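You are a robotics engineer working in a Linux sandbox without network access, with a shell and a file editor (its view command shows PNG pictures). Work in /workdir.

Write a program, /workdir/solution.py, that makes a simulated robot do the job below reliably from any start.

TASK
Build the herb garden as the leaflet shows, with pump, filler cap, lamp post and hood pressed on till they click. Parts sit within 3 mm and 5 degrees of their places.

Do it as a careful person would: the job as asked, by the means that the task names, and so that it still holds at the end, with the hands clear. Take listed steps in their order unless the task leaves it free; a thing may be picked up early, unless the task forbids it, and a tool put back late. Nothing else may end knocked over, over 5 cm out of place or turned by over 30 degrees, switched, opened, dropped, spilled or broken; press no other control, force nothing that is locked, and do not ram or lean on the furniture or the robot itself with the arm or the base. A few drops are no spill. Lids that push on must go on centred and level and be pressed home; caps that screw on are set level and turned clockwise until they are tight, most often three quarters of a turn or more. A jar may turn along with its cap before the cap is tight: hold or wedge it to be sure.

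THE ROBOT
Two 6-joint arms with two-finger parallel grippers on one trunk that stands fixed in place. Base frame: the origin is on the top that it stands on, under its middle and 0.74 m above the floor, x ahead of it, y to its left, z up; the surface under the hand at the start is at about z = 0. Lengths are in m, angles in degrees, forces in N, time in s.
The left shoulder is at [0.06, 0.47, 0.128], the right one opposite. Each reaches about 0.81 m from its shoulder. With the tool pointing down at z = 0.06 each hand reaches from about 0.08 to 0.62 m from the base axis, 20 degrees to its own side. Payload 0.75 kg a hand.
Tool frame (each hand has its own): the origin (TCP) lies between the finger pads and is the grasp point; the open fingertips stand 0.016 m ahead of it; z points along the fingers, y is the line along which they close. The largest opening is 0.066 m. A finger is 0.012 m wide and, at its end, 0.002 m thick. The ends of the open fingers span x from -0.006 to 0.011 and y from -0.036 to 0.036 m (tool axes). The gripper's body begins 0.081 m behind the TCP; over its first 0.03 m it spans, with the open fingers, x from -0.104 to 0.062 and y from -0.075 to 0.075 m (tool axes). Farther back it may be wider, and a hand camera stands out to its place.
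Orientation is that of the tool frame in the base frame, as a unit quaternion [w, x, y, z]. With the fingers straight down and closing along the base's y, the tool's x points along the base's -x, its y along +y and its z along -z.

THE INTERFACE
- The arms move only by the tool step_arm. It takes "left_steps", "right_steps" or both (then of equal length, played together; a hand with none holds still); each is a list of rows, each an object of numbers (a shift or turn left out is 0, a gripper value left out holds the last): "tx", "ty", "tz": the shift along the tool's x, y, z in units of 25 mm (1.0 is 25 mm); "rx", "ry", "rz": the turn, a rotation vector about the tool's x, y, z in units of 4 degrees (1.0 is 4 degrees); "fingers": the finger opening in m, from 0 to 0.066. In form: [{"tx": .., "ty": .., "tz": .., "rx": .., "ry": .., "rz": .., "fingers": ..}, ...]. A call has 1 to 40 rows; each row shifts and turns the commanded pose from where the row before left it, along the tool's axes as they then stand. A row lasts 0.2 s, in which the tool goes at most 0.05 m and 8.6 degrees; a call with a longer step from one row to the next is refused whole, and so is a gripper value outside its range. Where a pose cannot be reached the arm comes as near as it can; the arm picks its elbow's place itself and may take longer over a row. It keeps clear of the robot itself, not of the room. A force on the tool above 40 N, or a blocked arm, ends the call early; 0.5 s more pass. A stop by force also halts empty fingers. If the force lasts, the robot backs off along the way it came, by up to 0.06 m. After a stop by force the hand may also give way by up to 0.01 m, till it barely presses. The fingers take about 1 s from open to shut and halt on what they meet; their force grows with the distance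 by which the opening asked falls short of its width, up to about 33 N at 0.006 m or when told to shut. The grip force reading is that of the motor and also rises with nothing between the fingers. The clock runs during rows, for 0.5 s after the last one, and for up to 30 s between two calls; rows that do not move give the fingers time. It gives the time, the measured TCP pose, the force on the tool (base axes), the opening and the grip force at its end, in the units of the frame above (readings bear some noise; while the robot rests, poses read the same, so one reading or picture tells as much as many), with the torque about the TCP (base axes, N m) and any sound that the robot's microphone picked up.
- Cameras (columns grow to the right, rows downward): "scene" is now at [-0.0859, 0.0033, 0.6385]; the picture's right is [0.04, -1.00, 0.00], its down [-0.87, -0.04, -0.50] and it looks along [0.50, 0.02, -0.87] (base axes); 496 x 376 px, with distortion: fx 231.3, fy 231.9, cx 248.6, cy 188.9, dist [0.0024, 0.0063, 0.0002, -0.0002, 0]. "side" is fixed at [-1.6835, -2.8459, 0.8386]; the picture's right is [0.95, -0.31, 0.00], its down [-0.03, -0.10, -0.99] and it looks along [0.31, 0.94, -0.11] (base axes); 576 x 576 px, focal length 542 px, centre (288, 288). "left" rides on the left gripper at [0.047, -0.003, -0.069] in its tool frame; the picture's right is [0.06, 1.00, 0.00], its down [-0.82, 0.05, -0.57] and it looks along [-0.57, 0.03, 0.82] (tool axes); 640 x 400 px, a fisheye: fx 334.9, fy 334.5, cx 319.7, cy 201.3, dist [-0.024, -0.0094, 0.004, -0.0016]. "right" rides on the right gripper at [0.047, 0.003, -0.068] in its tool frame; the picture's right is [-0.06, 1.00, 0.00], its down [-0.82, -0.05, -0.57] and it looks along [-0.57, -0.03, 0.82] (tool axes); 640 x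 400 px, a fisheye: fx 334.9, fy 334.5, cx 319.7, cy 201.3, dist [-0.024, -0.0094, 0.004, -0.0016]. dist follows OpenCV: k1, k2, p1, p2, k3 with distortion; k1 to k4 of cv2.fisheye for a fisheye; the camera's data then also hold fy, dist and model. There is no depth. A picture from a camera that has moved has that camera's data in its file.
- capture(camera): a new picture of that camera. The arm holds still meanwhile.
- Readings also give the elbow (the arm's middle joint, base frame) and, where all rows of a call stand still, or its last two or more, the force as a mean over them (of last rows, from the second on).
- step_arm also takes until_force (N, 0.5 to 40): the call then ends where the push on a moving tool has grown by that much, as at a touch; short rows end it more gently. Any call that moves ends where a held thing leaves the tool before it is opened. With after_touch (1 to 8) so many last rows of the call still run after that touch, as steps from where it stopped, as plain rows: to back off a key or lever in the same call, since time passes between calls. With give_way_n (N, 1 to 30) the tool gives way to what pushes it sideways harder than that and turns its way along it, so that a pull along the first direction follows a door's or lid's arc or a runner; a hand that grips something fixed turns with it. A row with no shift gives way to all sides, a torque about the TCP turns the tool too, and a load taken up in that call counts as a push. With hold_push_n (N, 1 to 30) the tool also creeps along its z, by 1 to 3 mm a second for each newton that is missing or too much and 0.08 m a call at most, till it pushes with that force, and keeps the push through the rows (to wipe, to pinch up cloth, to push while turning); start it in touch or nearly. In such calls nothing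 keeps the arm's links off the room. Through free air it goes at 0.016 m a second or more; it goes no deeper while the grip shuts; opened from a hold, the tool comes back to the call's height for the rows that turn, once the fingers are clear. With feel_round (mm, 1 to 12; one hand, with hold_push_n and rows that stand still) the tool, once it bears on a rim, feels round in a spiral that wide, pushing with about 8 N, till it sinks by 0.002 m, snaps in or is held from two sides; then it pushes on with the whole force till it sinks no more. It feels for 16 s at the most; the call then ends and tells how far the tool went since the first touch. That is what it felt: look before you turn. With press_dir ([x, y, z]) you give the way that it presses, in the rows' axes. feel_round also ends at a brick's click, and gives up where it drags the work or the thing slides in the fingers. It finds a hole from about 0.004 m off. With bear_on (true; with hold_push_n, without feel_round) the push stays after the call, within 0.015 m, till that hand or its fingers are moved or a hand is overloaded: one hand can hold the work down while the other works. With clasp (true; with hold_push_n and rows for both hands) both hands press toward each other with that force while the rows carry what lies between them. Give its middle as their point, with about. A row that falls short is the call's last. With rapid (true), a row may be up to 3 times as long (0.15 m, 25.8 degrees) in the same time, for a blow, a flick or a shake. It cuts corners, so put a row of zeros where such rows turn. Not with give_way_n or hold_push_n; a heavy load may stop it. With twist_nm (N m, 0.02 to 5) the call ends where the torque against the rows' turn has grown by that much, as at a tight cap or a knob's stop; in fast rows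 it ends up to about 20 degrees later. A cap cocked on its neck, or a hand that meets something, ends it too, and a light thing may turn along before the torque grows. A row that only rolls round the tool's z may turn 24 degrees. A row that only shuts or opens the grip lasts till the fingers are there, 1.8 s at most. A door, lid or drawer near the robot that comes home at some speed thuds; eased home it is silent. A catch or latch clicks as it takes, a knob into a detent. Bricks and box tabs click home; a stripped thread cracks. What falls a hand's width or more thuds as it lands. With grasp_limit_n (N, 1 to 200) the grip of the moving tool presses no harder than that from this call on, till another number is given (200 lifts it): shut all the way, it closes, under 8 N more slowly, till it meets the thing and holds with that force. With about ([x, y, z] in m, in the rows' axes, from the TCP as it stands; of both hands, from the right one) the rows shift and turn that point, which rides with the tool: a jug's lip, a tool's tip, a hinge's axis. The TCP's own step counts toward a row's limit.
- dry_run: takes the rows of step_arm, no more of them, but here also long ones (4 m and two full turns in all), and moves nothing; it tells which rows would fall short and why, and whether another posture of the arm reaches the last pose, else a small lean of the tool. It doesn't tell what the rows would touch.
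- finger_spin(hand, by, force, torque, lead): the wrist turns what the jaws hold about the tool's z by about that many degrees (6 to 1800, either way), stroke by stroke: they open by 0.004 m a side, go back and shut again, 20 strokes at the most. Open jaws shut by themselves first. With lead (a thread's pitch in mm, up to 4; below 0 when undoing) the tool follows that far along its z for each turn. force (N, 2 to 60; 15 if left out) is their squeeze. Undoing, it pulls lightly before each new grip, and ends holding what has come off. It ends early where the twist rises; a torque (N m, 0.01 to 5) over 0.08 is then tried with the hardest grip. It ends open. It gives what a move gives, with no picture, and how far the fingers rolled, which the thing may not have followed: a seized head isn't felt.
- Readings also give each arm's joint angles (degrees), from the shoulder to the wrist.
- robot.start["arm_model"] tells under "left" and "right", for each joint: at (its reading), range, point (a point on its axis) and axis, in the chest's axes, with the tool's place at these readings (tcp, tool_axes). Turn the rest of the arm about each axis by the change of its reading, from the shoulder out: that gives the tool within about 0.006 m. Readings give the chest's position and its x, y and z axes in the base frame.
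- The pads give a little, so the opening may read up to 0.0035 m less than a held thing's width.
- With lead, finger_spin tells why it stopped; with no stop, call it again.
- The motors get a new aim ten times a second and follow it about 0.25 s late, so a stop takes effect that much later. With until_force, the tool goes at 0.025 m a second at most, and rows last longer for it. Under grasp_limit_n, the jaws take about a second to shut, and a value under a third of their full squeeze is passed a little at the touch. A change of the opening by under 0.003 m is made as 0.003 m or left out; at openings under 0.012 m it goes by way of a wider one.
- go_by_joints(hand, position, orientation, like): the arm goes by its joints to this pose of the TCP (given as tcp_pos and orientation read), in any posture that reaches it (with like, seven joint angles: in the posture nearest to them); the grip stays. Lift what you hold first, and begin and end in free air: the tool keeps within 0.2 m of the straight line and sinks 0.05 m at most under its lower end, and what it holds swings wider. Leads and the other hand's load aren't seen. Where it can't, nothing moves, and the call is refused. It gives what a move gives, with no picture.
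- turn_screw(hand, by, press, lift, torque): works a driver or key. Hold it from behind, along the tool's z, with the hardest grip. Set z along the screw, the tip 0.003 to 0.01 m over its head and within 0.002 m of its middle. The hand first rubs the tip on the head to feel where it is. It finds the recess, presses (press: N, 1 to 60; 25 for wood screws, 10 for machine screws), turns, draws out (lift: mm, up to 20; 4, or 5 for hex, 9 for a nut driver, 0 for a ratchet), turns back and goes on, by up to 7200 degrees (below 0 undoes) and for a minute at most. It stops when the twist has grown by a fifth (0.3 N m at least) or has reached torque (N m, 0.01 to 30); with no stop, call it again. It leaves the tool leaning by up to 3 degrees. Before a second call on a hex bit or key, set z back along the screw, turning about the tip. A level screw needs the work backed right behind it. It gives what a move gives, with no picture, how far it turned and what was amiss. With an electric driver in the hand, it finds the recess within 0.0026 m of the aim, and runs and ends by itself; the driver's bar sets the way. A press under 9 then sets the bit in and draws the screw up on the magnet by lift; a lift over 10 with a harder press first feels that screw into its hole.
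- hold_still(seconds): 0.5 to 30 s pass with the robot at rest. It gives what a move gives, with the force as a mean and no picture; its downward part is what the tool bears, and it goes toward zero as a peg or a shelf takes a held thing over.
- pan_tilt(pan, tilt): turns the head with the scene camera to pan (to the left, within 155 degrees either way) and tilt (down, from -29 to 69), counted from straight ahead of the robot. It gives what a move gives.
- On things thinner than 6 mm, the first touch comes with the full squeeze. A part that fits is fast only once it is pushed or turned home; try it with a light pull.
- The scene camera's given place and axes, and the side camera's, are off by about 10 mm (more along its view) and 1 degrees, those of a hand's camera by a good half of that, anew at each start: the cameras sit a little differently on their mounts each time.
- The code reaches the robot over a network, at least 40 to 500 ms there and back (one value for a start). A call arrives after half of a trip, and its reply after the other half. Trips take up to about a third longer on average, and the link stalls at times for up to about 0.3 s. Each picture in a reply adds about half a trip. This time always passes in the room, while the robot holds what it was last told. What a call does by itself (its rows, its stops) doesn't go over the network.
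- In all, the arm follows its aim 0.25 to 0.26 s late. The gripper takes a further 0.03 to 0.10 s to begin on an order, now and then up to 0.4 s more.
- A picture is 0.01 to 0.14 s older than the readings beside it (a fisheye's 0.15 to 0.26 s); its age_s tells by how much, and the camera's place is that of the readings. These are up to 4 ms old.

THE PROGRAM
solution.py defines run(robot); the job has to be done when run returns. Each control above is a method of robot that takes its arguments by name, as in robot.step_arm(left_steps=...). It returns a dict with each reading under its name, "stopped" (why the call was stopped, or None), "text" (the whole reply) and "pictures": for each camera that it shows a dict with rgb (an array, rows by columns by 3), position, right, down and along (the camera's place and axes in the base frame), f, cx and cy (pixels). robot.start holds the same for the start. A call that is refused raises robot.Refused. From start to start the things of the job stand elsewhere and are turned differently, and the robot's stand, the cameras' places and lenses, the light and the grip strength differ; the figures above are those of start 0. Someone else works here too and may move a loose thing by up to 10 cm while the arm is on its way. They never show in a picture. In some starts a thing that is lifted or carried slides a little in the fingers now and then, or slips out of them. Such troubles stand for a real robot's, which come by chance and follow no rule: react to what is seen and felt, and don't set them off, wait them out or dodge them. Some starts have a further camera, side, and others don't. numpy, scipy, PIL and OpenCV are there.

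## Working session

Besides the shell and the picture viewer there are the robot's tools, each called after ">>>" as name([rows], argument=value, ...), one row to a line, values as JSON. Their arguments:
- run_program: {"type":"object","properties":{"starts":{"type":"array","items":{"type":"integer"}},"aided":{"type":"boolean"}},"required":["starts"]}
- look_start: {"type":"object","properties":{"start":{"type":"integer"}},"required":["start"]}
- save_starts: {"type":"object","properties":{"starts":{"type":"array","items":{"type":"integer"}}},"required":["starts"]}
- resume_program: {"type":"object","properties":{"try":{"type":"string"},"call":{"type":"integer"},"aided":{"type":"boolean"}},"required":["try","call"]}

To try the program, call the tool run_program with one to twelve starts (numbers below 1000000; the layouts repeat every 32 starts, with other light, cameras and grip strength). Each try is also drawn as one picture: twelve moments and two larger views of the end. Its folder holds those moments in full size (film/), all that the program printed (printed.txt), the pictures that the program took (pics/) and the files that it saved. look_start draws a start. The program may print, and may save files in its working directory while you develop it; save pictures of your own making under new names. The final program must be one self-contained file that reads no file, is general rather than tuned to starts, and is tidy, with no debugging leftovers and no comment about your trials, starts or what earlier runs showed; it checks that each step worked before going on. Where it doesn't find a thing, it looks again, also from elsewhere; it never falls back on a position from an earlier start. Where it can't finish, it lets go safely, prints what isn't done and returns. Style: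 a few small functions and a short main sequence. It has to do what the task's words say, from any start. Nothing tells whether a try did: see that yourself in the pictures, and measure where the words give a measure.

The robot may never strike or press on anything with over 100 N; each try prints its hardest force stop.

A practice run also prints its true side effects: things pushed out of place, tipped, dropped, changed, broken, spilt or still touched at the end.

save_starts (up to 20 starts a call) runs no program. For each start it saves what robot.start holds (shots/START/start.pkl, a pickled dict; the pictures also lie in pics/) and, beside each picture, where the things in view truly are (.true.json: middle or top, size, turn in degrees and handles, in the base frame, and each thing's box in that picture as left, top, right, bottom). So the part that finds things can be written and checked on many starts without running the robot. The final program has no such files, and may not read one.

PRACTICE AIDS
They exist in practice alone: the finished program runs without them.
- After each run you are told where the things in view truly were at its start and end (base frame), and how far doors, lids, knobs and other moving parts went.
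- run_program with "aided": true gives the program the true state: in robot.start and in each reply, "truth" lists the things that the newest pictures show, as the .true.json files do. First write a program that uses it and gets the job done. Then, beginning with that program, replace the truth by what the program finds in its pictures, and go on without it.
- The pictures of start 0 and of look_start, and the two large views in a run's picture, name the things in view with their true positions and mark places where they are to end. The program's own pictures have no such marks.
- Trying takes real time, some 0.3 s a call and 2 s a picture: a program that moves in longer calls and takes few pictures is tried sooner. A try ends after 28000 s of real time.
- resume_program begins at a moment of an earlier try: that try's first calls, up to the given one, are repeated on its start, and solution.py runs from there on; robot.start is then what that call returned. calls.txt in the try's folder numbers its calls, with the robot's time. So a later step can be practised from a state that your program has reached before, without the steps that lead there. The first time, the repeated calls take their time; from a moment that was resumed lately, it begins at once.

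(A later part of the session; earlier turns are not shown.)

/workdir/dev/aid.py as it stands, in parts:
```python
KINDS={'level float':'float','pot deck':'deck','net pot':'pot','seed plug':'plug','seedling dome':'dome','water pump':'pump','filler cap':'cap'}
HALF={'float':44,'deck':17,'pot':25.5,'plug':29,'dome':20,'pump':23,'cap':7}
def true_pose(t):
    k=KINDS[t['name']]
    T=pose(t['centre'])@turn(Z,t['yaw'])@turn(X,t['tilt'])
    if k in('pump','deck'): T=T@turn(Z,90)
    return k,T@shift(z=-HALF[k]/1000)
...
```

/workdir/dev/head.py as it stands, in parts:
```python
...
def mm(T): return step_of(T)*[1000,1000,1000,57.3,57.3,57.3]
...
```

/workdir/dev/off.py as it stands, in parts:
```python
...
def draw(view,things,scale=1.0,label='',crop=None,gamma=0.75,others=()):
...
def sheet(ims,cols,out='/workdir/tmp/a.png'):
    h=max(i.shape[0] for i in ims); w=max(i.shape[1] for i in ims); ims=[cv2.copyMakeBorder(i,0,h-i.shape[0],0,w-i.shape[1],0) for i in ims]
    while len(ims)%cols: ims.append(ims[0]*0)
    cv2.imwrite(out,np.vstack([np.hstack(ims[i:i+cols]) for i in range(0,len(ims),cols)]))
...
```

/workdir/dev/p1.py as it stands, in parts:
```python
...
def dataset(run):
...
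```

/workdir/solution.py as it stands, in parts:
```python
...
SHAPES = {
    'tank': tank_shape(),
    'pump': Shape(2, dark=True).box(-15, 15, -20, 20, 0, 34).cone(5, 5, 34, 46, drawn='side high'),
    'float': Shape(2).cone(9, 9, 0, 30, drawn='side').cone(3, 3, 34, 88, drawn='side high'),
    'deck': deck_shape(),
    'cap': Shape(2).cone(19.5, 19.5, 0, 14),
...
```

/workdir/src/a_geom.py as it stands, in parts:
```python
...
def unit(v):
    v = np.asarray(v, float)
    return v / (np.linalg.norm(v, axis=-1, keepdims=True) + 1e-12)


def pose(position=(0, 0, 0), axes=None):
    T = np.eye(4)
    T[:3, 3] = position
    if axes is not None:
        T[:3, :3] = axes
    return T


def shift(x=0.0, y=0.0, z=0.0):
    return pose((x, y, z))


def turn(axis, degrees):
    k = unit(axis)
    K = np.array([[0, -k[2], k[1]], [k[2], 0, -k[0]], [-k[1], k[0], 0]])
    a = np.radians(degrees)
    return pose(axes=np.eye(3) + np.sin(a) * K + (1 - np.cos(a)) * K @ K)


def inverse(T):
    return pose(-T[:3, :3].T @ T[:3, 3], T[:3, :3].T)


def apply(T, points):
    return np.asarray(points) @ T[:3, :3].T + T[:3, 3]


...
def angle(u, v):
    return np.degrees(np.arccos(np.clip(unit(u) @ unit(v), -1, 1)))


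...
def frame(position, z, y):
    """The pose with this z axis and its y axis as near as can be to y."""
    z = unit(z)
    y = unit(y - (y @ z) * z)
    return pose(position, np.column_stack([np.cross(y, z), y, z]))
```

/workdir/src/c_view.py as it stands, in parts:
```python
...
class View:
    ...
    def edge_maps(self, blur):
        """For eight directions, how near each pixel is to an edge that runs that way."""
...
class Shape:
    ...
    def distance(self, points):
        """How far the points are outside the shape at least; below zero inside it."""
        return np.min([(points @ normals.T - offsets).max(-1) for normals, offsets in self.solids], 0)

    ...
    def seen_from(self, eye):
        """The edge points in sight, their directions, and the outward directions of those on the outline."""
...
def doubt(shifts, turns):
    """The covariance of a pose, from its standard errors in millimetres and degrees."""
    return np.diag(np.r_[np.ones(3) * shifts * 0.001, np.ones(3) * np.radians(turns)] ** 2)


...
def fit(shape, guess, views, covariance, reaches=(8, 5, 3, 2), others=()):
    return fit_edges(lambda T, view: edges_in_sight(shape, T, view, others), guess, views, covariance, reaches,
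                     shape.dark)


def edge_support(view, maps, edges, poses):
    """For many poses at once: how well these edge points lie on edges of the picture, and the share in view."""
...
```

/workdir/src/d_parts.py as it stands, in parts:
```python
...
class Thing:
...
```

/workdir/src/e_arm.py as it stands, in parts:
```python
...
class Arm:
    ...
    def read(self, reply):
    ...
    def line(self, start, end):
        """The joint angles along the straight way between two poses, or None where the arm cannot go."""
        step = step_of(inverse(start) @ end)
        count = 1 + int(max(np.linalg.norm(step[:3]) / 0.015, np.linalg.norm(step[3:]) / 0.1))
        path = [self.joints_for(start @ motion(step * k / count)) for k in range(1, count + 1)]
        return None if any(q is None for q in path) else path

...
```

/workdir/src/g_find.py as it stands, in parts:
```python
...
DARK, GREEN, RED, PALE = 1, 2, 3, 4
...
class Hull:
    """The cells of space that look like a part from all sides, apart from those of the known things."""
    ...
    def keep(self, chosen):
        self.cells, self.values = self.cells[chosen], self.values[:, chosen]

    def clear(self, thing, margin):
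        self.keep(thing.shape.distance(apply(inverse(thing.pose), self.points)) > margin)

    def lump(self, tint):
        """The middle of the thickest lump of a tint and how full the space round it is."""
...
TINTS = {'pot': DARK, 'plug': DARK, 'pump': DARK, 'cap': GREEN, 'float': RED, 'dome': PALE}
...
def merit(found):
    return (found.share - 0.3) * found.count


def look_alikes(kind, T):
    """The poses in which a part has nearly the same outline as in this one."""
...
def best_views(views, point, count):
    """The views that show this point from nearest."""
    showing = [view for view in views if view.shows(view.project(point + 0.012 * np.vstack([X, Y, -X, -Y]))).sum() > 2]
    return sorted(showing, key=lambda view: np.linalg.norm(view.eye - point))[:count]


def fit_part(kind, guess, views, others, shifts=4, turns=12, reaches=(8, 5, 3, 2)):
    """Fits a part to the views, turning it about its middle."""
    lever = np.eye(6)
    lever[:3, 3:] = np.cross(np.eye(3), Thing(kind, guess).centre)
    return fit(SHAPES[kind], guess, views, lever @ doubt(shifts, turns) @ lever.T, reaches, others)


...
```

```bash
cd /workdir; for f in dev/head.py dev/aid.py dev/x1.py dev/x2.py dev/off.py dev/p1.py dev/sim.py dev/show.py dev/t4.py dev/build.sh; do echo "#### $f"; cat $f; done; grep -n "def find_flat" -A22 runs/009_start4/solution.py
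```

```text
#### dev/head.py


import pickle, time, os, traceback
np.set_printoptions(precision=2, suppress=True, linewidth=220)
def mm(T): return step_of(T)*[1000,1000,1000,57.3,57.3,57.3]
class Logged:
    def __init__(s, robot):
        s._r=robot; s.start=robot.start; s.Refused=robot.Refused; s.n=0; s.last=robot.start; s.truth=robot.start.get('truth')
    def __getattr__(s, name):
        f=getattr(s._r,name)
        def call(**kw):
            r=f(**kw); s.n+=1
            if r.get('truth'): s.truth=r['truth']
            if name!='capture':
                s.last=r; extra=r['text'].split('head pan, tilt:')[-1].split('\n',1)[1:]
                extra=[l for l in (extra[0].split('\n') if extra else []) if not l.startswith(('hardest press','stops so far'))]
                if extra: log('   >>',name,{k:v for k,v in kw.items() if 'steps' not in k},' | '.join(extra))
            return r
        return call
ROBOT=None
def log(*a):
    with open('log.txt','a') as f: print('%4d %6.1f'%(ROBOT.n,ROBOT.last['t']),*a,file=f)
_look=Arm.capture
def _logged_look(self):
    v=_look(self); v.n=ROBOT.n
    with open('views.pkl','ab') as f: pickle.dump(dict(n=ROBOT.n,side=self.side,q=self.q,errors=self.errors,width=self.width,truth=ROBOT.truth,load=self.load and self.load.kind,held=self.held,things=[(t.kind,t.pose) for t in BENCH.things if t.kind in SHAPES] if BENCH else []),f)
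    return v
Arm.capture=_logged_look
BENCH=None
class _P(pickle.Pickler):
    def persistent_id(s,o):
        if o is ROBOT: return 'robot'
        if isinstance(o,type) and o.__name__ in globals() and globals()[o.__name__] is o and o.__module__==Arm.__module__: return ('c',o.__name__)
        if isinstance(o,Shape):
            for k,v in SHAPES.items():
                if v is o: return ('s',k)
class _U(pickle.Unpickler):
    def persistent_load(s,p): return ROBOT if p=='robot' else globals()[p[1]] if p[0]=='c' else SHAPES[p[1]]
def checkpoint(name,*extra):
    with open('ck_%s.pkl'%name,'wb') as f: _P(f).dump((ROBOT.n,BENCH,extra))
    log('CHECKPOINT',name)
def restore(path):
    global BENCH
    ROBOT.n,BENCH,extra=_U(open(path,'rb')).load(); return (BENCH,)+extra
def truth_of(name): return [t for t in ROBOT.truth if t['name']==name]
#### dev/aid.py
KINDS={'level float':'float','pot deck':'deck','net pot':'pot','seed plug':'plug','seedling dome':'dome','water pump':'pump','filler cap':'cap'}
HALF={'float':44,'deck':17,'pot':25.5,'plug':29,'dome':20,'pump':23,'cap':7}
def true_pose(t):
    k=KINDS[t['name']]
    T=pose(t['centre'])@turn(Z,t['yaw'])@turn(X,t['tilt'])
    if k in('pump','deck'): T=T@turn(Z,90)
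    return k,T@shift(z=-HALF[k]/1000)
def aided_bench(robot):
    global ROBOT,BENCH
    ROBOT=Logged(robot); BENCH=b=Bench(ROBOT)
    f=truth_of('level float')[0]['centre']
    b.tank=b.add('tank',shift(f[0]-0.1553,f[1]-0.300,BOARD_TOP))
    b.board=b.add('board',b.tank.pose@shift(0.0902,-0.0053,-BOARD_TOP)); b.add('leaflet',shift(0.52,b.tank.pose[1,3],0))
    for t in ROBOT.truth: b.add(*true_pose(t))
    b.add('post',shift(0.2195,b.tank.pose[1,3]-0.275,0.028)@turn(Y,90))
    return b
def say_truth(part,label=''):
    c=[(np.linalg.norm(np.array(t['centre'])-part.middle),t) for t in ROBOT.truth if KINDS[t['name']]==part.kind]
    if c:
        t=min(c,key=lambda x:x[0])[1]; log('   truth',label,part.kind,'rel tank',(np.array(t['centre'])-BENCH.tank.pose[:3,3])*1000,'foot',(t['foot_top_z'][0]-BOARD_TOP)*1000,'yaw',t['yaw'],'tilt',t['tilt'],'belief-truth',(apply(part.pose,[0,0,HALF[part.kind]/1000])-t['centre'])*1000)
def miss(arm,T): return (apply(arm.tool,TIP)-apply(T,TIP))*1000
#### dev/x1.py
def take(b,plan,part):
    arm,T=plan.arm,part.pose@plan.grip.pose
    b.call_on(arm)
    if arm.width<OPEN-0.003: arm.fingers(OPEN)
    b.move(arm,arm.joints_for(shift(z=0.04)@T)); log('hover',miss(arm,shift(z=0.04)@T))
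    v=arm.look(); f=fit(part.shape,part.pose,[v],doubt(2,1),others=b.without(part)); log('  look: %.2f %d'%(f.share,f.count),(f.pose-part.pose)[:3,3]*1000)
    if opening_for(plan.grip)<OPEN: arm.fingers(opening_for(plan.grip))
    n=ROBOT.n; arm.glide(shift(z=0.018)@T); log('near',miss(arm,shift(z=0.018)@T)); arm.settle(shift(z=0.018)@T,height=0.004); arm.glide(T); log('at',miss(arm,T)); arm.settle(T); log('settled',miss(arm,T),ROBOT.n-n)
    arm.fingers(0,HANDLING[part.kind][2]); log('gripped w %.1f'%(arm.width*1000),'F',ROBOT.last[arm.side+'_gripper_force'],miss(arm,T))
    arm.load,arm.held=part,inverse(arm.tool)@part.pose
    arm.held[1,3]-=(arm.held@plan.grip.pose)[1,3]
    arm.glide(shift(z=0.05)@T); log('lifted',miss(arm,shift(z=0.05)@T),'w %.1f'%(arm.width*1000))
def in_hand(b,arm):
    part=arm.load; v=arm.look(); g=arm.tool@arm.held
    f=fit(part.shape,g,[v],doubt(2,3)); log('  in hand: %.2f %d'%(f.share,f.count),mm(inverse(g)@f.pose)); part.pose=g; say_truth(part,'prior'); part.pose=f.pose; say_truth(part,'fit')
    if f.share>0.6: arm.held=inverse(arm.tool)@f.pose
    return v
def put(b,plan,part,depth,force):
    arm=plan.arm; goal=plan.goal
    def at(h): return shift(z=h)@goal@inverse(arm.held)
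    b.move(arm,arm.joints_for(at(depth+0.03))); v=in_hand(b,arm)
    arm.glide(at(depth+0.004)); log('above',miss(arm,at(depth+0.004))); arm.settle(at(depth+0.004),0.0006); log('above',miss(arm,at(depth+0.004)),arm.force)
    for h in np.arange(depth-0.003,-0.008,-0.006):
        arm.glide(at(h),free=False); log('down to %.1f'%(h*1000),miss(arm,at(0)),arm.force,arm.stopped)
        if miss(arm,at(h))[2]>3.5: break
    if force:
        arm.step([{'tx':0.0}]*5,hold_push_n=force,feel_round=3,press_dir=list(map(float,-arm.tool[2,:3]))); log('felt',miss(arm,at(0)),arm.force,arm.stopped)
        arm.aim=arm.q+lag(arm.q,0)
    in_hand(b,arm)
    arm.fingers(opening_for(plan.grip)); log('opened',miss(arm,at(0))); arm.load=None
    arm.glide(shift(z=0.02)@arm.tool); arm.glide(shift(z=0.04)@arm.tool); log('left',miss(arm,at(0))); arm.look(); part.pose=goal; say_truth(part,'END')
def do(b,kind,place,depth,force,spins=None):
    part=[t for t in b.things if t.kind==kind and not hasattr(t,'done')][0]
    spins=spins or HANDLING[kind][1]
    goals=[b.tank.pose@pose(np.array(place)/1000)@turn(Z,a) for a in spins]
    t0=time.process_time(); plans=[p for p in (plan_move(arm,part,goals,b.without(part)) for arm in b.arms) if p]
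    log('=====',kind,[(p.arm.side,round(p.cost,2),mm(p.grip.pose)) for p in plans],'cpu %.1f'%(time.process_time()-t0))
    if not plans: return
    plan=min(plans,key=lambda p:p.cost); take(b,plan,part); put(b,plan,part,depth,force); part.done=1; checkpoint(kind)
def run(robot):
    b=aided_bench(robot)
    try:
        for arm in b.arms[::-1]:
            b.calibrate(arm); log('calibrated',arm.errors*np.array([1]*6+([1000]*3+[57]*3)*2),len(arm.sightings))
        checkpoint('cal')
        do(b,'pump',(16,0,4),0.0045,20)
        do(b,'float',(-43,0,4),0.024,5)
        do(b,'deck',(0,0,66),0.027,5,(0,))
        do(b,'cap',(0,0,88.5),0.012,25)
        do(b,'pot',(0,118,40),0.038,0)
        do(b,'plug',(0,118,46),0.042,0)
        do(b,'dome',(0,118,78),0.021,0)
    except Exception:
        log(traceback.format_exc())
    log('cpu',time.process_time())
#### dev/x2.py
def run(robot):
    global ROBOT,BENCH
    ROBOT=Logged(robot); BENCH=b=Bench(ROBOT)
    try:
        unseen=Thing('unseen',np.eye(4),Shape(500).box(0,740,-600,600,0,110,drawn='')); b.things.append(unseen)
        for arm in b.arms: b.park(arm)
        v=View(ROBOT.capture(camera='scene')['pictures']['scene'])
        f=truth_of('level float')[0]['centre']
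        b.tank=b.add('tank',shift(f[0]-0.1553,f[1]-0.300,BOARD_TOP)); b.add('leaflet',shift(0.52,b.tank.pose[1,3],0))
        for arm in b.arms[::-1]:
            b.look_round(arm); log('calibrated',arm.errors*np.array([1]*6+([1000]*3+[57]*3)*2),len(arm.sightings))
        checkpoint('cal')
    except Exception:
        log(traceback.format_exc())
    log('cpu',time.process_time())
#### dev/off.py
import pickle,glob,sys,time,copy,json
for _f in sorted(glob.glob('/workdir/src/[a-z]_*.py')): exec(compile(open(_f).read(),_f,'exec'))
np.set_printoptions(precision=2,suppress=True,linewidth=220)
class Fake:
    def __init__(s,n): s.start=pickle.load(open(f'/workdir/shots/{n%32}/start.pkl','rb'))
def mm(T): return step_of(T)*[1000,1000,1000,57.3,57.3,57.3]
def draw(view,things,scale=1.0,label='',crop=None,gamma=0.75,others=()):
    im=(np.clip(view.image/255,0,1)**gamma*255).astype(np.uint8)[:,:,::-1]; im=cv2.resize(im,None,fx=scale,fy=scale,interpolation=cv2.INTER_CUBIC); U=np.zeros((0,2))
    for t in things:
        P=apply(t.pose,edges_in_sight(t.shape,t.pose,view,[o for o in others if o is not t])[0]); u=(view.project(P)+.5)*scale-.5
        if not len(U): U=u
        for x in u: im[max(0,int(round(x[1]))):int(round(x[1]))+1+(scale>1.4),max(0,int(round(x[0]))):int(round(x[0]))+1+(scale>1.4)]=(255,0,255)
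    if crop:
        c=U.mean(0).astype(int) if len(U) else np.array([0,0]); im=cv2.copyMakeBorder(im,crop,crop,crop,crop,0)[c[1]+crop//2:c[1]+crop//2+crop,c[0]+crop//2:c[0]+crop//2+crop]
    im=im[::-1,::-1].copy() if view.fisheye else im.copy()
    cv2.putText(im,label,(5,18),0,0.55,(0,255,255),2); return im
def sheet(ims,cols,out='/workdir/tmp/a.png'):
    h=max(i.shape[0] for i in ims); w=max(i.shape[1] for i in ims); ims=[cv2.copyMakeBorder(i,0,h-i.shape[0],0,w-i.shape[1],0) for i in ims]
    while len(ims)%cols: ims.append(ims[0]*0)
    cv2.imwrite(out,np.vstack([np.hstack(ims[i:i+cols]) for i in range(0,len(ims),cols)]))
from PIL import Image
def picture(run,n,cam):
    d=json.load(open(f'{run}/pics/{n:03d}_{cam}.json')); d['rgb']=np.array(Image.open(f'{run}/pics/{n:03d}_{cam}.png').convert('RGB')); return d
def looks(run):
    """all hand views of a run, placed with the arm errors known then"""
    run=glob.glob(f'/workdir/runs/{run}*')[0]; s=int(run.split('start')[1]); out={}
    with open(run+'/views.pkl','rb') as f:
        while True:
            try: d=pickle.load(f)
            except EOFError: break
            d['run']=run; d['start']=s; out[d['n']]=d
    for side in ('left','right'):
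        files=[int(f.split('/')[-1].split('_')[0]) for f in glob.glob(f'{run}/pics/*_{side}.png')]; files=sorted(k for k in files if k); mine=[d for d in out.values() if d['side']==side]
        for d,k in zip(mine[::-1],files[::-1]): d['pic']=k
    return out
def view_of(d,errors=None):
    a=Arm(Fake(d['start']),d['side']); a.q=d['q']; a.errors=d['errors'] if errors is None else errors; a.width=d['width']
    v=a.placed(View(picture(d['run'],d['pic'],d['side']))); v.arm=a; v.things=[Thing(k,T) for k,T in d['things']]; v.d=d; return v
#### dev/p1.py
exec(open('/workdir/dev/off.py').read()); exec(open('dev/aid.py').read())
def dataset(run):
    L=looks(run); s=list(L.values())[0]['start']; T=json.load(open(f'shots/{s%32}/pics/000_scene.true.json'))['things']
    f=[t for t in T if t['name']=='level float'][0]['centre']; tank=Thing('tank',shift(f[0]-0.1553,f[1]-0.300,BOARD_TOP)); views=[]
    cache='tmp/cal_%s.pkl'%run; E=pickle.load(open(cache,'rb')) if glob.glob(cache) else {}
    for side in ('left','right'):
        ds=[d for d in L.values() if d['side']==side][:len(LOOKOUTS)]
        if side not in E:
            a=Arm(Fake(s),side)
            for d in ds: a.q=d['q']; a.width=d['width']; a.capture=lambda: View(picture(d['run'],d['pic'],side)); a.calibrate_on(tank)
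            E[side]=a.errors
        vs=[view_of(d,E[side]) for d in ds]; w=white_of(vs)
        for v in vs: v.tints=tints_of(v,w)
        views+=vs
    pickle.dump(E,open(cache,'wb'))
    things=surroundings()+[tank,Thing('board',tank.pose@shift(0.0903,-0.004,-BOARD_TOP)),Thing('leaflet',shift(0.52,tank.pose[1,3],0))]
    return views,things,T
if __name__=='__main__':
  ims=[]
  for s in (4,21,28,8):
    views,things,T=dataset('009_start%d'%s); t0=time.time(); h=Hull(views,things,(0.02,-0.6,0),(0.72,0.6,0.12)); print(s,len(h.cells),time.time()-t0)
    A=np.full((h.size[0],h.size[1],3),255,np.uint8)
    for t,c in ((4,(255,200,0)),(1,(0,0,0)),(2,(0,180,0)),(3,(0,0,255))):
        M=np.zeros(h.size[:2]); np.add.at(M,tuple(h.cells[:,:2].T),h.values[t]); a=np.clip(M/8,0,1)[...,None]**0.7; A=(A*(1-a)+a*np.array(c)).astype(np.uint8)
    ims.append(cv2.resize(A[::-1,::-1][10:-10,10:-10],None,fx=2.2,fy=2.2))
  sheet(ims,2)
#### dev/sim.py
# crude offline stand-in: runs planning only
exec(open('dev/off.py').read()); exec(open('dev/aid.py').read())
def offline(s):
    r=Fake(s); b=Bench(r); T=json.load(open(f'shots/{s}/pics/000_scene.true.json'))['things']
    f=[t for t in T if t['name']=='level float'][0]['centre']
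    b.tank=b.add('tank',shift(f[0]-0.1553,f[1]-0.300,BOARD_TOP))
    b.board=b.add('board',b.tank.pose@shift(0.0902,-0.0053,-BOARD_TOP)); b.add('leaflet',shift(0.52,b.tank.pose[1,3],0))
    for t in T: b.add(*true_pose(t))
    b.add('post',shift(0.2195,b.tank.pose[1,3]-0.275,0.028)@turn(Y,90)); return b
#### dev/show.py
# usage: show.py run cols scale n1 n2 ...   (overlay of beliefs)
exec(open('/workdir/dev/off.py').read())
L=looks(sys.argv[1]); ims=[]
for n in sys.argv[4:]:
    d=L[int(n)]; v=view_of(d); ts=[t for t in v.things if t.kind not in('leaflet',)]
    if d['load']: ts.append(Thing(d['load'],v.arm.tool@d['held']))
    ims.append(draw(v,ts,float(sys.argv[3]),n,others=[t for t in ts if t.kind!='board']))
sheet(ims,int(sys.argv[2]))
#### dev/t4.py
exec(open('dev/off.py').read())
ims=[]
for s in range(32):
    r=Fake(s); v=View(r.start['pictures']['scene']); t0=time.time()
    f=find_flat(SHAPES['tank'],[v],BOARD_TOP,np.arange(0.15,0.48,0.012),np.arange(-0.2,0.2,0.012),range(-32,33,4))
    f=fit(SHAPES['tank'],f.pose,[v],doubt(15,1.2),(4,3,2,2)); T=levelled(f.pose,BOARD_TOP); tank=Thing('tank',T); v.pose=T@inverse(f.pose)@v.pose
    b=find_flat(SHAPES['board'],[v],0,T[0,3]+np.arange(0.02,0.16,0.01),T[1,3]+np.arange(-0.1,0.1,0.01),heading(T[:3,0])+np.arange(-6,7,2),[tank])
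    l=find_flat(SHAPES['leaflet'],[v],0,np.arange(0.45,0.62,0.012),np.arange(-0.25,0.25,0.012),range(-12,13,4),[tank])
    print(s,'%.2f'%f.share,f.count,mm(f.pose),'board %.2f'%b.share,mm(inverse(T)@b.pose),'leaflet %.2f'%l.share,mm(inverse(T)@l.pose)[[0,1,5]],'%.1fs'%(time.time()-t0))
#### dev/build.sh
#!/bin/bash
cd /workdir; cat src/[a-z]_*.py "$@" > solution.py; python -m py_compile solution.py && wc -l solution.py
849:def find_flat(shape, views, z, xs, ys, yaws, others=(), keep=8):
850-    """The best fit of a large shape that lies level at height z, searched over these places and turns."""
851-    places = np.array([shift(x, y, z) for x in xs for y in ys])
852-    maps = views[0].edge_maps(5)
853-    starts = []
854-    for yaw in yaws:
855-        poses = places @ turn(Z, yaw)
856-        edges = shape.seen_from(apply(inverse(poses[len(poses) // 2 + len(ys) // 2]), views[0].eye))
857-        support, shown = edge_support(views[0], maps, edges, poses)
858-        score = support / (shown + 0.3)
859-        starts += [(score[k], poses[k]) for k in np.argsort(-score)[:2]]
860-    starts.sort(key=lambda start: -start[0])
861-    fits = [fit(shape, T, views, doubt([10, 10, 2], [0.5, 0.5, 5]), (5, 4, 3, 2, 2), others) for _, T in starts[:keep]]
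862-    return max(fits, key=lambda found: found.share * found.count ** 0.3)
863-
864-
865-def levelled(T, z):
866-    return shift(T[0, 3], T[1, 3], z) @ turn(Z, heading(T[:3, 0]))
867-
868-
869-# ---------------------------------------------------------------- the bench
870-
871-# Where the left hand stands to look round, seen from the tank: place, bearing, lean and roll.
```

View /workdir/start0/pics/000_scene.png

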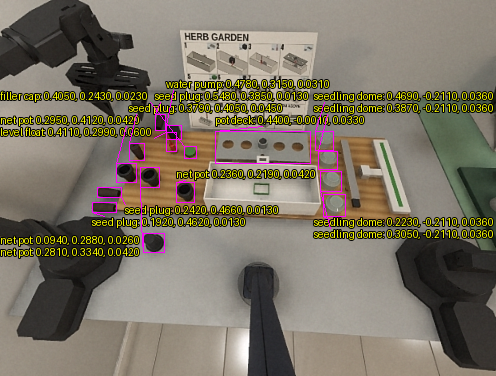

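```bash
cd /workdir; cat >> src/g_find.py <<'EOF'


def find_flat(kind, view, z, xs, ys, yaws, others=(), keep=8):
    """The best fits of a large thing that lies level at height z, searched over these places and turns."""
    shape, places = SHAPES[kind], np.array([shift(x, y, z) for x in xs for y in ys])
    maps, starts = view.edge_maps(5), []
    for yaw in yaws:
        poses = places @ turn(Z, yaw)
        edges = shape.seen_from(apply(inverse(poses[len(poses) // 2 + len(ys) // 2]), view.eye))
        support, shown = edge_support(view, maps, edges, poses)
        score = support / (shown + 0.3)
        starts += [(score[k], poses[k]) for k in np.argsort(-score)[:2]]
    starts.sort(key=lambda start: -start[0])
    fits = [fit(shape, T, [view], doubt([10, 10, 2], [0.5, 0.5, 5]), (5, 4, 3, 2, 2), others) for _, T in starts[:keep]]
    return sorted(fits, key=lambda found: -found.share * found.count ** 0.3)


def best_fit(kind, guesses, views, others):
    """The best fit of a part from these guesses, and from the poses that look like the best of them."""
    found = max((fit_part(kind, T, views, others, reaches=(8, 5, 3)) for T in guesses), key=merit)
    fits = [fit_part(kind, T, views, others, 3, 8, (6, 4, 2)) for T in look_alikes(kind, found.pose)]
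    return fit_part(kind, max(fits, key=merit).pose, views, others, 2, 5, (3, 2))


def name_lump(hull, spot, kinds, views, others):
    """The kind of part that best explains the lump at this spot, and its fit."""
    placings = {kind: hull.placings(kind, spot, 3) for kind in kinds}
    fullest = max(found[0][0] for found in placings.values())
    fits = [(kind, best_fit(kind, [T for _, T in found], views, others)) for kind, found in placings.items()
            if found[0][0] > max(0.15, fullest - 0.3)]
    return max(fits, key=lambda item: merit(item[1]), default=(None, None)), fullest
EOF
cat > dev/p2.py <<'EOF'
exec(open('/workdir/dev/p1.py').read().split("if __name__")[0])
def report(p,T):
    c=[(np.linalg.norm(np.array(t['centre'])-apply(p.pose,[0,0,HALF[p.kind]/1000])),t) for t in T]; d,t=min(c,key=lambda x:x[0])
    return '%s d=%.1f tilt %.0f/%.0f %s'%(KINDS[t['name']],d*1000,angle(p.pose[:3,2],Z),t['tilt'],'' if KINDS[t['name']]==p.kind and d<0.004 and abs(angle(p.pose[:3,2],Z)-t['tilt'])<8 else '<<<<<')
for s in map(int,sys.argv[1:]):
    views,things,T=dataset('009_start%d'%s); t0=time.time()
    things.append(Thing(*true_pose([t for t in T if t['name']=='pot deck'][0])))
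    h=Hull(views,things,(0.02,-0.6,0),(0.72,0.6,0.12))
    for tint in (RED,GREEN,PALE,DARK):
        kinds=[k for k in TINTS if TINTS[k]==tint]
        for i in range(16):
            spot,full=h.lump(tint)
            if full<0.2: break
            vs=best_views(views,spot,5)
            (kind,f),score=name_lump(h,spot,kinds,vs,things)
            if kind is None: print(s,tint,spot*1000,'full %.2f score %.2f nothing'%(full,score)); h.keep(np.linalg.norm(h.points-spot,axis=1)>0.025); continue
            p=Thing(kind,f.pose); print(s,kind,p.middle*1000,'full %.2f score %.2f share %.2f n %d |'%(full,score,f.share,f.count),report(p,T))
            if f.share>0.55: things.append(p); h.clear(p,0.005); h.keep(np.linalg.norm(h.points-spot,axis=1)>0.01)
            else: h.keep(np.linalg.norm(h.points-spot,axis=1)>0.025)
    print('cpu',time.time()-t0)
EOF
python dev/p2.py 4 28
```

```text
4 float [410.57 299.43  60.08] full 0.46 score 0.60 share 0.80 n 542 | float d=0.6 tilt 0/0 
4 cap [460.47 325.74  23.15] full 1.00 score 0.91 share 0.89 n 528 | cap d=0.9 tilt 1/0 
4 cap [460.29 325.69  23.59] full 0.60 score 0.53 share 0.91 n 504 | cap d=1.2 tilt 3/0 
4 cap [ 446.49 -398.22   41.59] full 0.53 score 0.55 share 0.24 n 652 | dome d=188.7 tilt 97/0 <<<<<
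4 cap [ 245.78 -398.11   49.13] full 0.51 score 0.51 share 0.33 n 687 | dome d=188.9 tilt 77/0 <<<<<
4 cap [ 354.56 -399.75   51.45] full 0.45 score 0.44 share 0.33 n 694 | dome d=192.1 tilt 91/0 <<<<<
4 cap [ 283.2  -399.6    49.98] full 0.44 score 0.46 share 0.36 n 700 | dome d=190.4 tilt 91/0 <<<<<
4 cap [ 373.8  -399.96   51.89] full 0.45 score 0.44 share 0.27 n 624 | dome d=190.1 tilt 91/0 <<<<<
4 cap [ 415.01 -400.8    44.52] full 0.29 score 0.29 share 0.27 n 592 | dome d=192.0 tilt 72/0 <<<<<
4 cap [465.49 327.5   17.05] full 0.28 score 0.34 share 0.78 n 274 | cap d=7.9 tilt 29/0 <<<<<
4 cap [460.61 325.86  22.93] full 0.22 score 0.22 share 0.94 n 442 | cap d=0.9 tilt 1/0 
4 dome [ 546.12 -557.67   89.74] full 1.00 score 0.59 share 0.18 n 649 | dome d=359.2 tilt 84/0 <<<<<
4 dome [ 577.11 -581.38   76.62] full 1.00 score 0.65 share 0.28 n 556 | dome d=388.0 tilt 111/0 <<<<<
4 dome [ 398.86 -587.42   87.  ] full 0.99 score 0.53 share 0.29 n 696 | dome d=380.0 tilt 69/0 <<<<<
4 dome [ 358.26 -584.65   88.94] full 0.98 score 0.59 share 0.23 n 583 | dome d=378.5 tilt 78/0 <<<<<
4 dome [ 468.07 -212.37   35.57] full 0.98 score 0.80 share 0.61 n 719 | dome d=1.7 tilt 8/0 
4 dome [ 385.93 -211.85   35.8 ] full 0.96 score 0.76 share 0.47 n 732 | dome d=1.4 tilt 30/0 <<<<<
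4 dome [ 305.11 -210.84   35.4 ] full 0.95 score 0.73 share 0.92 n 546 | dome d=0.6 tilt 0/0 
4 dome [ 222.88 -210.13   36.51] full 0.95 score 0.75 share 0.47 n 720 | dome d=1.0 tilt 32/0 <<<<<
4 dome [ 532.71 -571.15   81.17] full 0.94 score 0.60 share 0.16 n 596 | dome d=368.5 tilt 95/0 <<<<<
4 dome [ 427.47 -567.32   99.59] full 0.93 score 0.58 share 0.15 n 433 | dome d=364.2 tilt 114/0 <<<<<
4 dome [ 367.19 -541.69   96.04] full 0.92 score 0.48 share 0.18 n 720 | dome d=336.7 tilt 132/0 <<<<<
4 dome [ 279.13 -592.86   45.08] full 0.91 score 0.54 share 0.29 n 673 | dome d=382.8 tilt 128/0 <<<<<
4 dome [ 508.85 -567.06   90.7 ] full 0.94 score 0.56 share 0.18 n 578 | dome d=362.4 tilt 148/0 <<<<<
4 dome [ 439.78 -588.35   43.48] full 0.90 score 0.57 share 0.27 n 678 | dome d=378.6 tilt 53/0 <<<<<
4 dome [ 500.81 -585.97   45.5 ] full 0.87 score 0.49 share 0.23 n 522 | dome d=376.4 tilt 60/0 <<<<<
4 dome [ 349.36 -592.58   46.28] full 0.86 score 0.49 share 0.21 n 765 | dome d=383.6 tilt 91/0 <<<<<
4 pot [196.77 199.1   41.25] full 1.00 score 0.88 share 0.66 n 665 | pot d=0.8 tilt 1/0 
4 pot [235.71 299.1   41.67] full 1.00 score 0.88 share 0.65 n 738 | pot d=0.4 tilt 1/0 
4 pot [320.68 299.55  41.24] full 1.00 score 0.88 share 0.61 n 596 | pot d=1.0 tilt 2/0 
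4 pot [321.12 218.2   41.68] full 1.00 score 0.88 share 0.62 n 584 | pot d=0.9 tilt 3/0 
4 pump [444.28 248.75  31.47] full 1.00 score 0.92 share 0.62 n 889 | pump d=1.1 tilt 91/90 
4 plug [219.29 409.38  45.72] full 0.99 score 0.90 share 0.82 n 486 | plug d=1.1 tilt 1/0 
4 plug [495.98 415.74  45.28] full 0.99 score 0.87 share 0.90 n 537 | plug d=0.8 tilt 1/0 
4 plug [392.89 244.39  45.05] full 0.93 score 0.80 share 0.77 n 578 | plug d=0.4 tilt 1/0 
4 plug [378.5  418.59  45.37] full 0.90 score 0.81 share 0.89 n 508 | plug d=0.9 tilt 1/0 
4 plug [172.71 468.66  75.  ] full 0.90 score 0.68 share 0.06 n 395 | plug d=81.8 tilt 142/0 <<<<<
4 pot [146.63 411.57  61.31] full 0.90 score 0.71 share 0.19 n 503 | plug d=75.2 tilt 48/0 <<<<<
4 plug [ 170.19 -585.09   68.93] full 0.87 score 0.62 share 0.20 n 369 | dome d=379.2 tilt 128/0 <<<<<
4 plug [ 153.32 -420.     46.33] full 0.84 score 0.67 share 0.12 n 412 | dome d=220.5 tilt 75/0 <<<<<
4 pot [ 311.47 -580.71   78.84] full 0.83 score 0.63 share 0.20 n 754 | dome d=372.2 tilt 53/0 <<<<<
4 pump [ 271.91 -583.4    62.52] full 0.81 score 0.62 share 0.27 n 808 | dome d=374.8 tilt 109/0 <<<<<
4 pump [ 211.59 -586.85   56.57] full 0.79 score 0.61 share 0.25 n 712 | dome d=376.6 tilt 150/0 <<<<<
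cpu 53.00206232070923
28 float [410.45 299.09  59.85] full 0.54 score 0.65 share 0.76 n 592 | float d=0.6 tilt 0/0 
28 cap [549.44 338.99   6.61] full 0.97 score 0.85 share 0.65 n 772 | cap d=0.7 tilt 170/180 <<<<<
28 cap [ 478.39 -350.7    18.14] full 0.53 score 0.54 share 0.31 n 486 | dome d=141.1 tilt 92/0 <<<<<
28 cap [ 441.03 -352.29   38.36] full 0.48 score 0.52 share 0.29 n 612 | dome d=144.1 tilt 85/0 <<<<<
28 cap [ 521.19 -351.9    40.51] full 0.47 score 0.49 share 0.28 n 682 | dome d=150.3 tilt 85/0 <<<<<
28 cap [544.76 350.51  24.84] full 0.46 score 0.38 share 0.26 n 565 | cap d=21.9 tilt 50/180 <<<<<
28 cap [ 389.99 -350.14   44.1 ] full 0.42 score 0.42 share 0.27 n 697 | dome d=108.6 tilt 76/0 <<<<<
28 cap [ 567.17 -352.36   42.54] full 0.43 score 0.47 share 0.33 n 566 | dome d=172.2 tilt 60/0 <<<<<
28 cap [ 592.86 -351.21   39.71] full 0.28 score 0.27 share 0.24 n 643 | dome d=187.1 tilt 85/0 <<<<<
28 cap [ 363.43 -354.14   40.74] full 0.20 score 0.21 share 0.20 n 745 | dome d=81.6 tilt 91/0 <<<<<
28 dome [ 169.1  -307.68   29.44] full 1.00 score 0.81 share 0.75 n 844 | dome d=0.9 tilt 28/27 
28 dome [ 282.69 -367.9    35.86] full 1.00 score 0.82 share 0.89 n 849 | dome d=1.0 tilt 1/0 
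28 dome [ 469.01 -211.45   41.91] full 1.00 score 0.83 share 0.31 n 729 | dome d=5.9 tilt 59/0 <<<<<
28 dome [ 297.67 -211.24   38.45] full 1.00 score 0.79 share 0.39 n 385 | dome d=3.6 tilt 105/0 <<<<<
28 dome [ 423.6  -592.59   81.32] full 1.00 score 0.54 share 0.15 n 610 | dome d=269.7 tilt 78/0 <<<<<
28 dome [ 401.8  -593.32   84.24] full 0.99 score 0.54 share 0.22 n 619 | dome d=260.1 tilt 72/0 <<<<<
28 dome [ 395.62 -580.18  103.56] full 0.93 score 0.51 share 0.13 n 595 | dome d=250.4 tilt 152/0 <<<<<
28 dome [ 482.62 -594.08   38.1 ] full 0.90 score 0.60 share 0.20 n 770 | dome d=302.4 tilt 55/0 <<<<<
28 dome [ 491.25 -574.44   74.91] full 0.90 score 0.53 share 0.16 n 713 | dome d=296.5 tilt 118/0 <<<<<
28 dome [ 528.6  -560.42   87.76] full 0.90 score 0.57 share 0.14 n 684 | dome d=316.9 tilt 120/0 <<<<<
28 dome [ 359.67 -596.44   80.73] full 0.88 score 0.47 share 0.25 n 654 | dome d=246.0 tilt 69/0 <<<<<
28 dome [ 564.96 -569.92   86.29] full 0.88 score 0.51 share 0.22 n 544 | dome d=351.0 tilt 99/0 <<<<<
28 dome [ 440.1  -596.83   32.15] full 0.86 score 0.42 share 0.17 n 603 | dome d=278.4 tilt 43/0 <<<<<
28 dome [ 332.44 -588.77   40.53] full 0.85 score 0.48 share 0.17 n 709 | dome d=227.3 tilt 135/0 <<<<<
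28 dome [ 456.76 -577.08  111.66] full 0.84 score 0.34 share 0.23 n 416 | dome d=282.9 tilt 118/0 <<<<<
28 dome [ 268.77 -598.71   38.93] full 0.83 score 0.45 share 0.29 n 663 | dome d=232.2 tilt 52/0 <<<<<
28 pot [207.57 285.82  41.15] full 1.00 score 0.88 share 0.65 n 642 | pot d=1.0 tilt 1/0 
28 pot [221.22 518.59  24.37] full 1.00 score 0.88 share 0.63 n 614 | pot d=1.9 tilt 180/180 
28 pot [315.98 211.83  41.9 ] full 1.00 score 0.88 share 0.58 n 647 | pot d=0.2 tilt 1/0 
28 pump [319.37 451.95  18.35] full 1.00 score 0.86 share 0.71 n 665 | pump d=0.9 tilt 128/126 
28 pot [397.29 208.37  41.88] full 1.00 score 0.87 share 0.64 n 669 | pot d=1.0 tilt 1/0 
28 pot [154.4  485.05  70.88] full 1.00 score 0.77 share 0.08 n 519 | pot d=87.6 tilt 102/180 <<<<<
28 plug [ 337.32 -581.34   97.21] full 0.99 score 0.72 share 0.14 n 386 | dome d=229.4 tilt 157/0 <<<<<
28 plug [334.65 316.02  44.08] full 0.99 score 0.90 share 0.87 n 521 | plug d=1.0 tilt 1/0 
28 plug [ 148.28 -433.82   47.63] full 0.98 score 0.77 share 0.11 n 434 | dome d=129.7 tilt 109/27 <<<<<
28 plug [452.62 269.79  44.78] full 0.99 score 0.88 share 0.80 n 581 | plug d=0.5 tilt 1/0 
28 plug [324.43 367.15  44.68] full 0.96 score 0.85 share 0.82 n 539 | plug d=0.7 tilt 1/0 
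28 plug [452.88 462.51  13.04] full 0.94 score 0.72 share 0.70 n 472 | plug d=0.5 tilt 85/85 
28 pump [151.73 417.27  61.21] full 0.94 score 0.69 share 0.24 n 585 | pot d=127.8 tilt 112/180 <<<<<
28 pump [ 141.92 -483.09   89.32] full 0.90 score 0.69 share 0.21 n 534 | dome d=187.8 tilt 80/27 <<<<<
28 pot [221.47 517.64  25.25] full 0.88 score 0.70 share 0.60 n 623 | pot d=1.0 tilt 179/180 
28 plug [ 142.84 -402.92   49.29] full 0.88 score 0.73 share 0.12 n 357 | dome d=101.3 tilt 158/27 <<<<<
cpu 51.08313322067261
```

```bash
cd /workdir; python - <<'EOF'
s=open('src/g_find.py').read()
s=s[:s.index('def find_flat')]
s+='''def search(kind, groups, views, others=(), blur=5, keep=8):
    """The fits of a large, flat thing, best first, out of groups of poses that each share one turn."""
    shape, maps, starts = SHAPES[kind], [view.edge_maps(blur) for view in views], []
    for poses in groups:
        back = inverse(np.mean(poses, 0))
        support, shown = np.sum([edge_support(view, edge_map, shape.seen_from(apply(back, view.eye)), poses)
                                 for view, edge_map in zip(views, maps)], 0)
        score = support / (shown + 0.3)
        starts += [(score[k], poses[k]) for k in np.argsort(-score)[:2]]
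    starts.sort(key=lambda start: -start[0])
    fits = [fit_part(kind, T, views, others, 8, 3, (blur, blur // 2 + 2, 3, 2, 2)) for _, T in starts[:keep]]
    return sorted(fits, key=lambda found: -found.share * found.count ** 0.3)


def level_poses(xs, ys, z, yaws):
    places = np.array([shift(x, y, z) for x in xs for y in ys])
    return [places @ turn(Z, yaw) for yaw in yaws]


def rests_on(part, things):
    """Whether the part's lowest point is near the bench or something that could bear it."""
    points = apply(part.pose, part.shape.skin)
    points = points[points[:, 2] < points[:, 2].min() + 0.012]
    return points[:, 2].min() < 0.01 or any(
        thing.shape.distance(apply(inverse(thing.pose), points)).min() < 0.012 for thing in things if thing.kind != 'fixed')


def overlaps(part, things):
    return any(np.linalg.norm(thing.middle - part.middle) < 0.015 for thing in things if thing.kind == part.kind)


def best_fit(kind, guesses, views, others):
    """The best fit of a part from these guesses, and from the poses that look like the best of them."""
    found = max((fit_part(kind, T, views, others, reaches=(8, 5, 3)) for T in guesses), key=merit)
    if found.share < 0.4:
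        return found
    fits = [fit_part(kind, T, views, others, 3, 8, (6, 4, 2)) for T in look_alikes(kind, found.pose)]
    return fit_part(kind, max(fits, key=merit).pose, views, others, 2, 5, (3, 2))


def part_at(hull, spot, kinds, views, things):
    """The part of one of these kinds that the lump at this spot turns out to be, or None."""
    placings = {kind: hull.placings(kind, spot, 3) for kind in kinds}
    least = max(0.15, max(found[0][0] for found in placings.values()) - 0.3)
    views, fits = best_views(views, spot, 5), []
    for kind, found in placings.items():
        part = Thing(kind, found[0][1])
        if found[0][0] > least and rests_on(part, things):
            upright = pose(part.middle - part.centre)
            guesses = [T for _, T in found] + (look_alikes(kind, upright) if kind == 'dome' else [])
            fits.append((kind, best_fit(kind, guesses, views, things)))
    if fits:
        kind, found = max(fits, key=lambda item: merit(item[1]))
        part = Thing(kind, found.pose)
        if found.share > 0.48 and not overlaps(part, things):
            return part
    return None


def post_at(spot, views, things):
    """The lying post whose black tenon is the lump at this spot, or None."""
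    groups = [[pose(spot) @ turn(Z, yaw) @ turn(Y, 90) @ shift(z=-0.0125)] for yaw in range(0, 360, 4)]
    found = search('post', groups, best_views(views, spot, 3), things, 15, 2)[0]
    found = fit_part('post', found.pose, best_views(views, Thing('post', found.pose).middle, 8), things)
    return Thing('post', found.pose) if found.share > 0.55 and found.count > 200 else None


def hood_in(hull, views, things):
    """The hood, found by its long green stripe, or None."""
    points = hull.points[hull.values[GREEN] > 0.3]
    if len(points) < 30:
        return None
    pairs = points[np.random.default_rng(0).integers(len(points), size=(300, 2))]
    lines = [points[np.linalg.norm(np.cross(points - a, unit(b - a)), axis=1) < 0.01] for a, b in pairs if (a != b).any()]
    stripe = max(lines, key=lambda line: len(np.unique(np.round(np.linalg.norm(line - line[0], axis=1) / 0.01))))
    along = np.linalg.svd(stripe - stripe.mean(0), full_matrices=False)[2][0]
    spans = (stripe - stripe.mean(0)) @ along
    middle = stripe.mean(0) + along * (spans.min() + spans.max()) / 2
    groups = [[frame(middle - drop * Z + slide * along, Z - along[2] * along, way * along) @ turn(Y, tilt) @ shift(0.076, 0, -0.015)
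               for drop in (0, 0.006, 0.012) for slide in (-0.01, 0, 0.01)] for way in (1, -1) for tilt in range(-20, 21, 5)]
    found = search('hood', groups, best_views(views, middle, 4), things, 11, 4)[0]
    found = fit_part('hood', found.pose, best_views(views, middle, 8), things, 3, 3)
    return Thing('hood', found.pose) if found.share > 0.45 else None


def parts_in(views, things, wanted, low, high):
    """Those of the wanted parts (a list of kinds) that the views show within this box of space."""
    hull, wanted, known = Hull(views, things, low, high), list(wanted), list(things)

    def accept(part):
        if part:
            known.append(part)
            wanted.remove(part.kind)
            hull.clear(part, 0.009)

    if 'hood' in wanted:
        accept(hood_in(hull, views, known))
    for tint in (RED, GREEN, PALE, DARK):
        for _ in range(30):
            kinds = [kind for kind in TINTS if TINTS[kind] == tint and kind in wanted]
            spot, fullness = hull.lump(tint)
            if fullness < 0.15 or not (kinds or tint == DARK and 'post' in wanted):
                break
            part = part_at(hull, spot, kinds, views, known) if kinds else None
            if not part and tint == DARK and 'post' in wanted and spot[2] < 0.045:
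                part = post_at(spot, views, known)
            accept(part)
            hull.keep(np.linalg.norm(hull.points - spot, axis=1) > (0.01 if part else 0.028))
    return known[len(things):]
'''
open('src/g_find.py','w').write(s)
EOF
cat > dev/p2.py <<'EOF'
exec(open('/workdir/dev/p1.py').read().split("if __name__")[0])
def report(p,T):
    if p.kind not in HALF: return '%s %s'%(p.kind,mm(p.pose))
    c=[(np.linalg.norm(np.array(t['centre'])-apply(p.pose,[0,0,HALF[p.kind]/1000])),t) for t in T]; d,t=min(c,key=lambda x:x[0])
    ok=KINDS[t['name']]==p.kind and d<0.003 and abs(angle(p.pose[:3,2],Z)-t['tilt'])<6
    return '' if ok else '%s/%s d=%.1f tilt %.0f/%.0f <<<<<'%(p.kind,KINDS[t['name']],d*1000,angle(p.pose[:3,2],Z),t['tilt'])
W=['pump','float','cap','post','hood']+['pot','plug','dome']*4
if __name__=='__main__':
  for run in sys.argv[1:]:
    views,things,T=dataset(run); t0=time.time()
    things.append(Thing(*true_pose([t for t in T if t['name']=='pot deck'][0])))
    ps=parts_in(views,things,W,(0.02,-0.56,0),(0.7,0.58,0.1))
    print(run,len(ps),[r for r in (report(p,T) for p in ps) if r],'cpu %.1f'%(time.time()-t0))
EOF
python dev/p2.py 009_start4 009_start28 & python dev/p2.py 009_start8 009_start21; wait
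```

```text
009_start8 17 ['hood [ 332.17 -467.23   18.37    0.33    0.2  -127.28]', 'post [ 220.92 -276.52   29.1     0.31   89.91    0.34]'] cpu 19.9
009_start21 16 ['hood [ 366.38 -467.8    18.87    0.06   -0.74  -52.64]', 'post [ 220.96 -276.5    29.05    0.3    89.92    0.26]'] cpu 31.3
009_start4 16 ['hood [ 345.82 -324.97   18.04   -0.7     0.18   89.93]', 'post [ 220.71 -276.28   29.04    1.08   89.8     1.09]'] cpu 23.0
009_start28 14 ['hood [ 480.54 -426.98   19.27   -0.01   -0.17  -89.65]', 'post [ 220.87 -276.32   28.85    0.12   89.84    0.09]'] cpu 31.0
```

```bash
cd /workdir; cat > dev/p3.py <<'EOF'
exec(open('/workdir/dev/p2.py').read().split("if __name__")[0])
for run in sys.argv[1:]:
    views,things,T=dataset(run); t0=time.time()
    things.append(Thing(*true_pose([t for t in T if t['name']=='pot deck'][0])))
    _b=best_fit
    def best_fit(kind,g,v,o):
        f=_b(kind,g,v,o)
        if kind=='dome': print('  ',kind,Thing(kind,f.pose).middle*1000,'%.2f %d tilt %.0f'%(f.share,f.count,angle(f.pose[:3,2],Z)))
        return f
    ps=parts_in(views,things,W,(0.02,-0.56,0),(0.7,0.58,0.1)); best_fit=_b
    w=list(W)
    for p in ps: w.remove(p.kind)
    print(run,w)
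    ims=[]
    for t in T:
        if t['name']=='seedling dome':
            p=Thing(*true_pose(t)); vs=best_views(views,p.middle,5); f=fit_part('dome',p.pose,vs,things+[q for q in ps if np.linalg.norm(q.middle-p.middle)>0.02],1,2,(3,2)); print(t['centre'],'%.2f'%f.share)
            ims+=[draw(v,[Thing('dome',f.pose)],1.0,crop=200) for v in vs]
    sheet(ims,5)
EOF
python dev/p3.py 009_start28
```

```text
Traceback (most recent call last):
  File "/workdir/dev/p3.py", line 1, in <module>
    exec(open('/workdir/dev/p2.py').read().split("if __name__")[0])
    ~~~~^^^^^^^^^^^^^^^^^^^^^^^^^^^^^^^^^^^^^^^^^^^^^^^^^^^^^^^^^^^
  File "<string>", line 1
    exec(open('/workdir/dev/p1.py').read().split("
                                                 ^
SyntaxError: unterminated string literal (detected at line 1)
```

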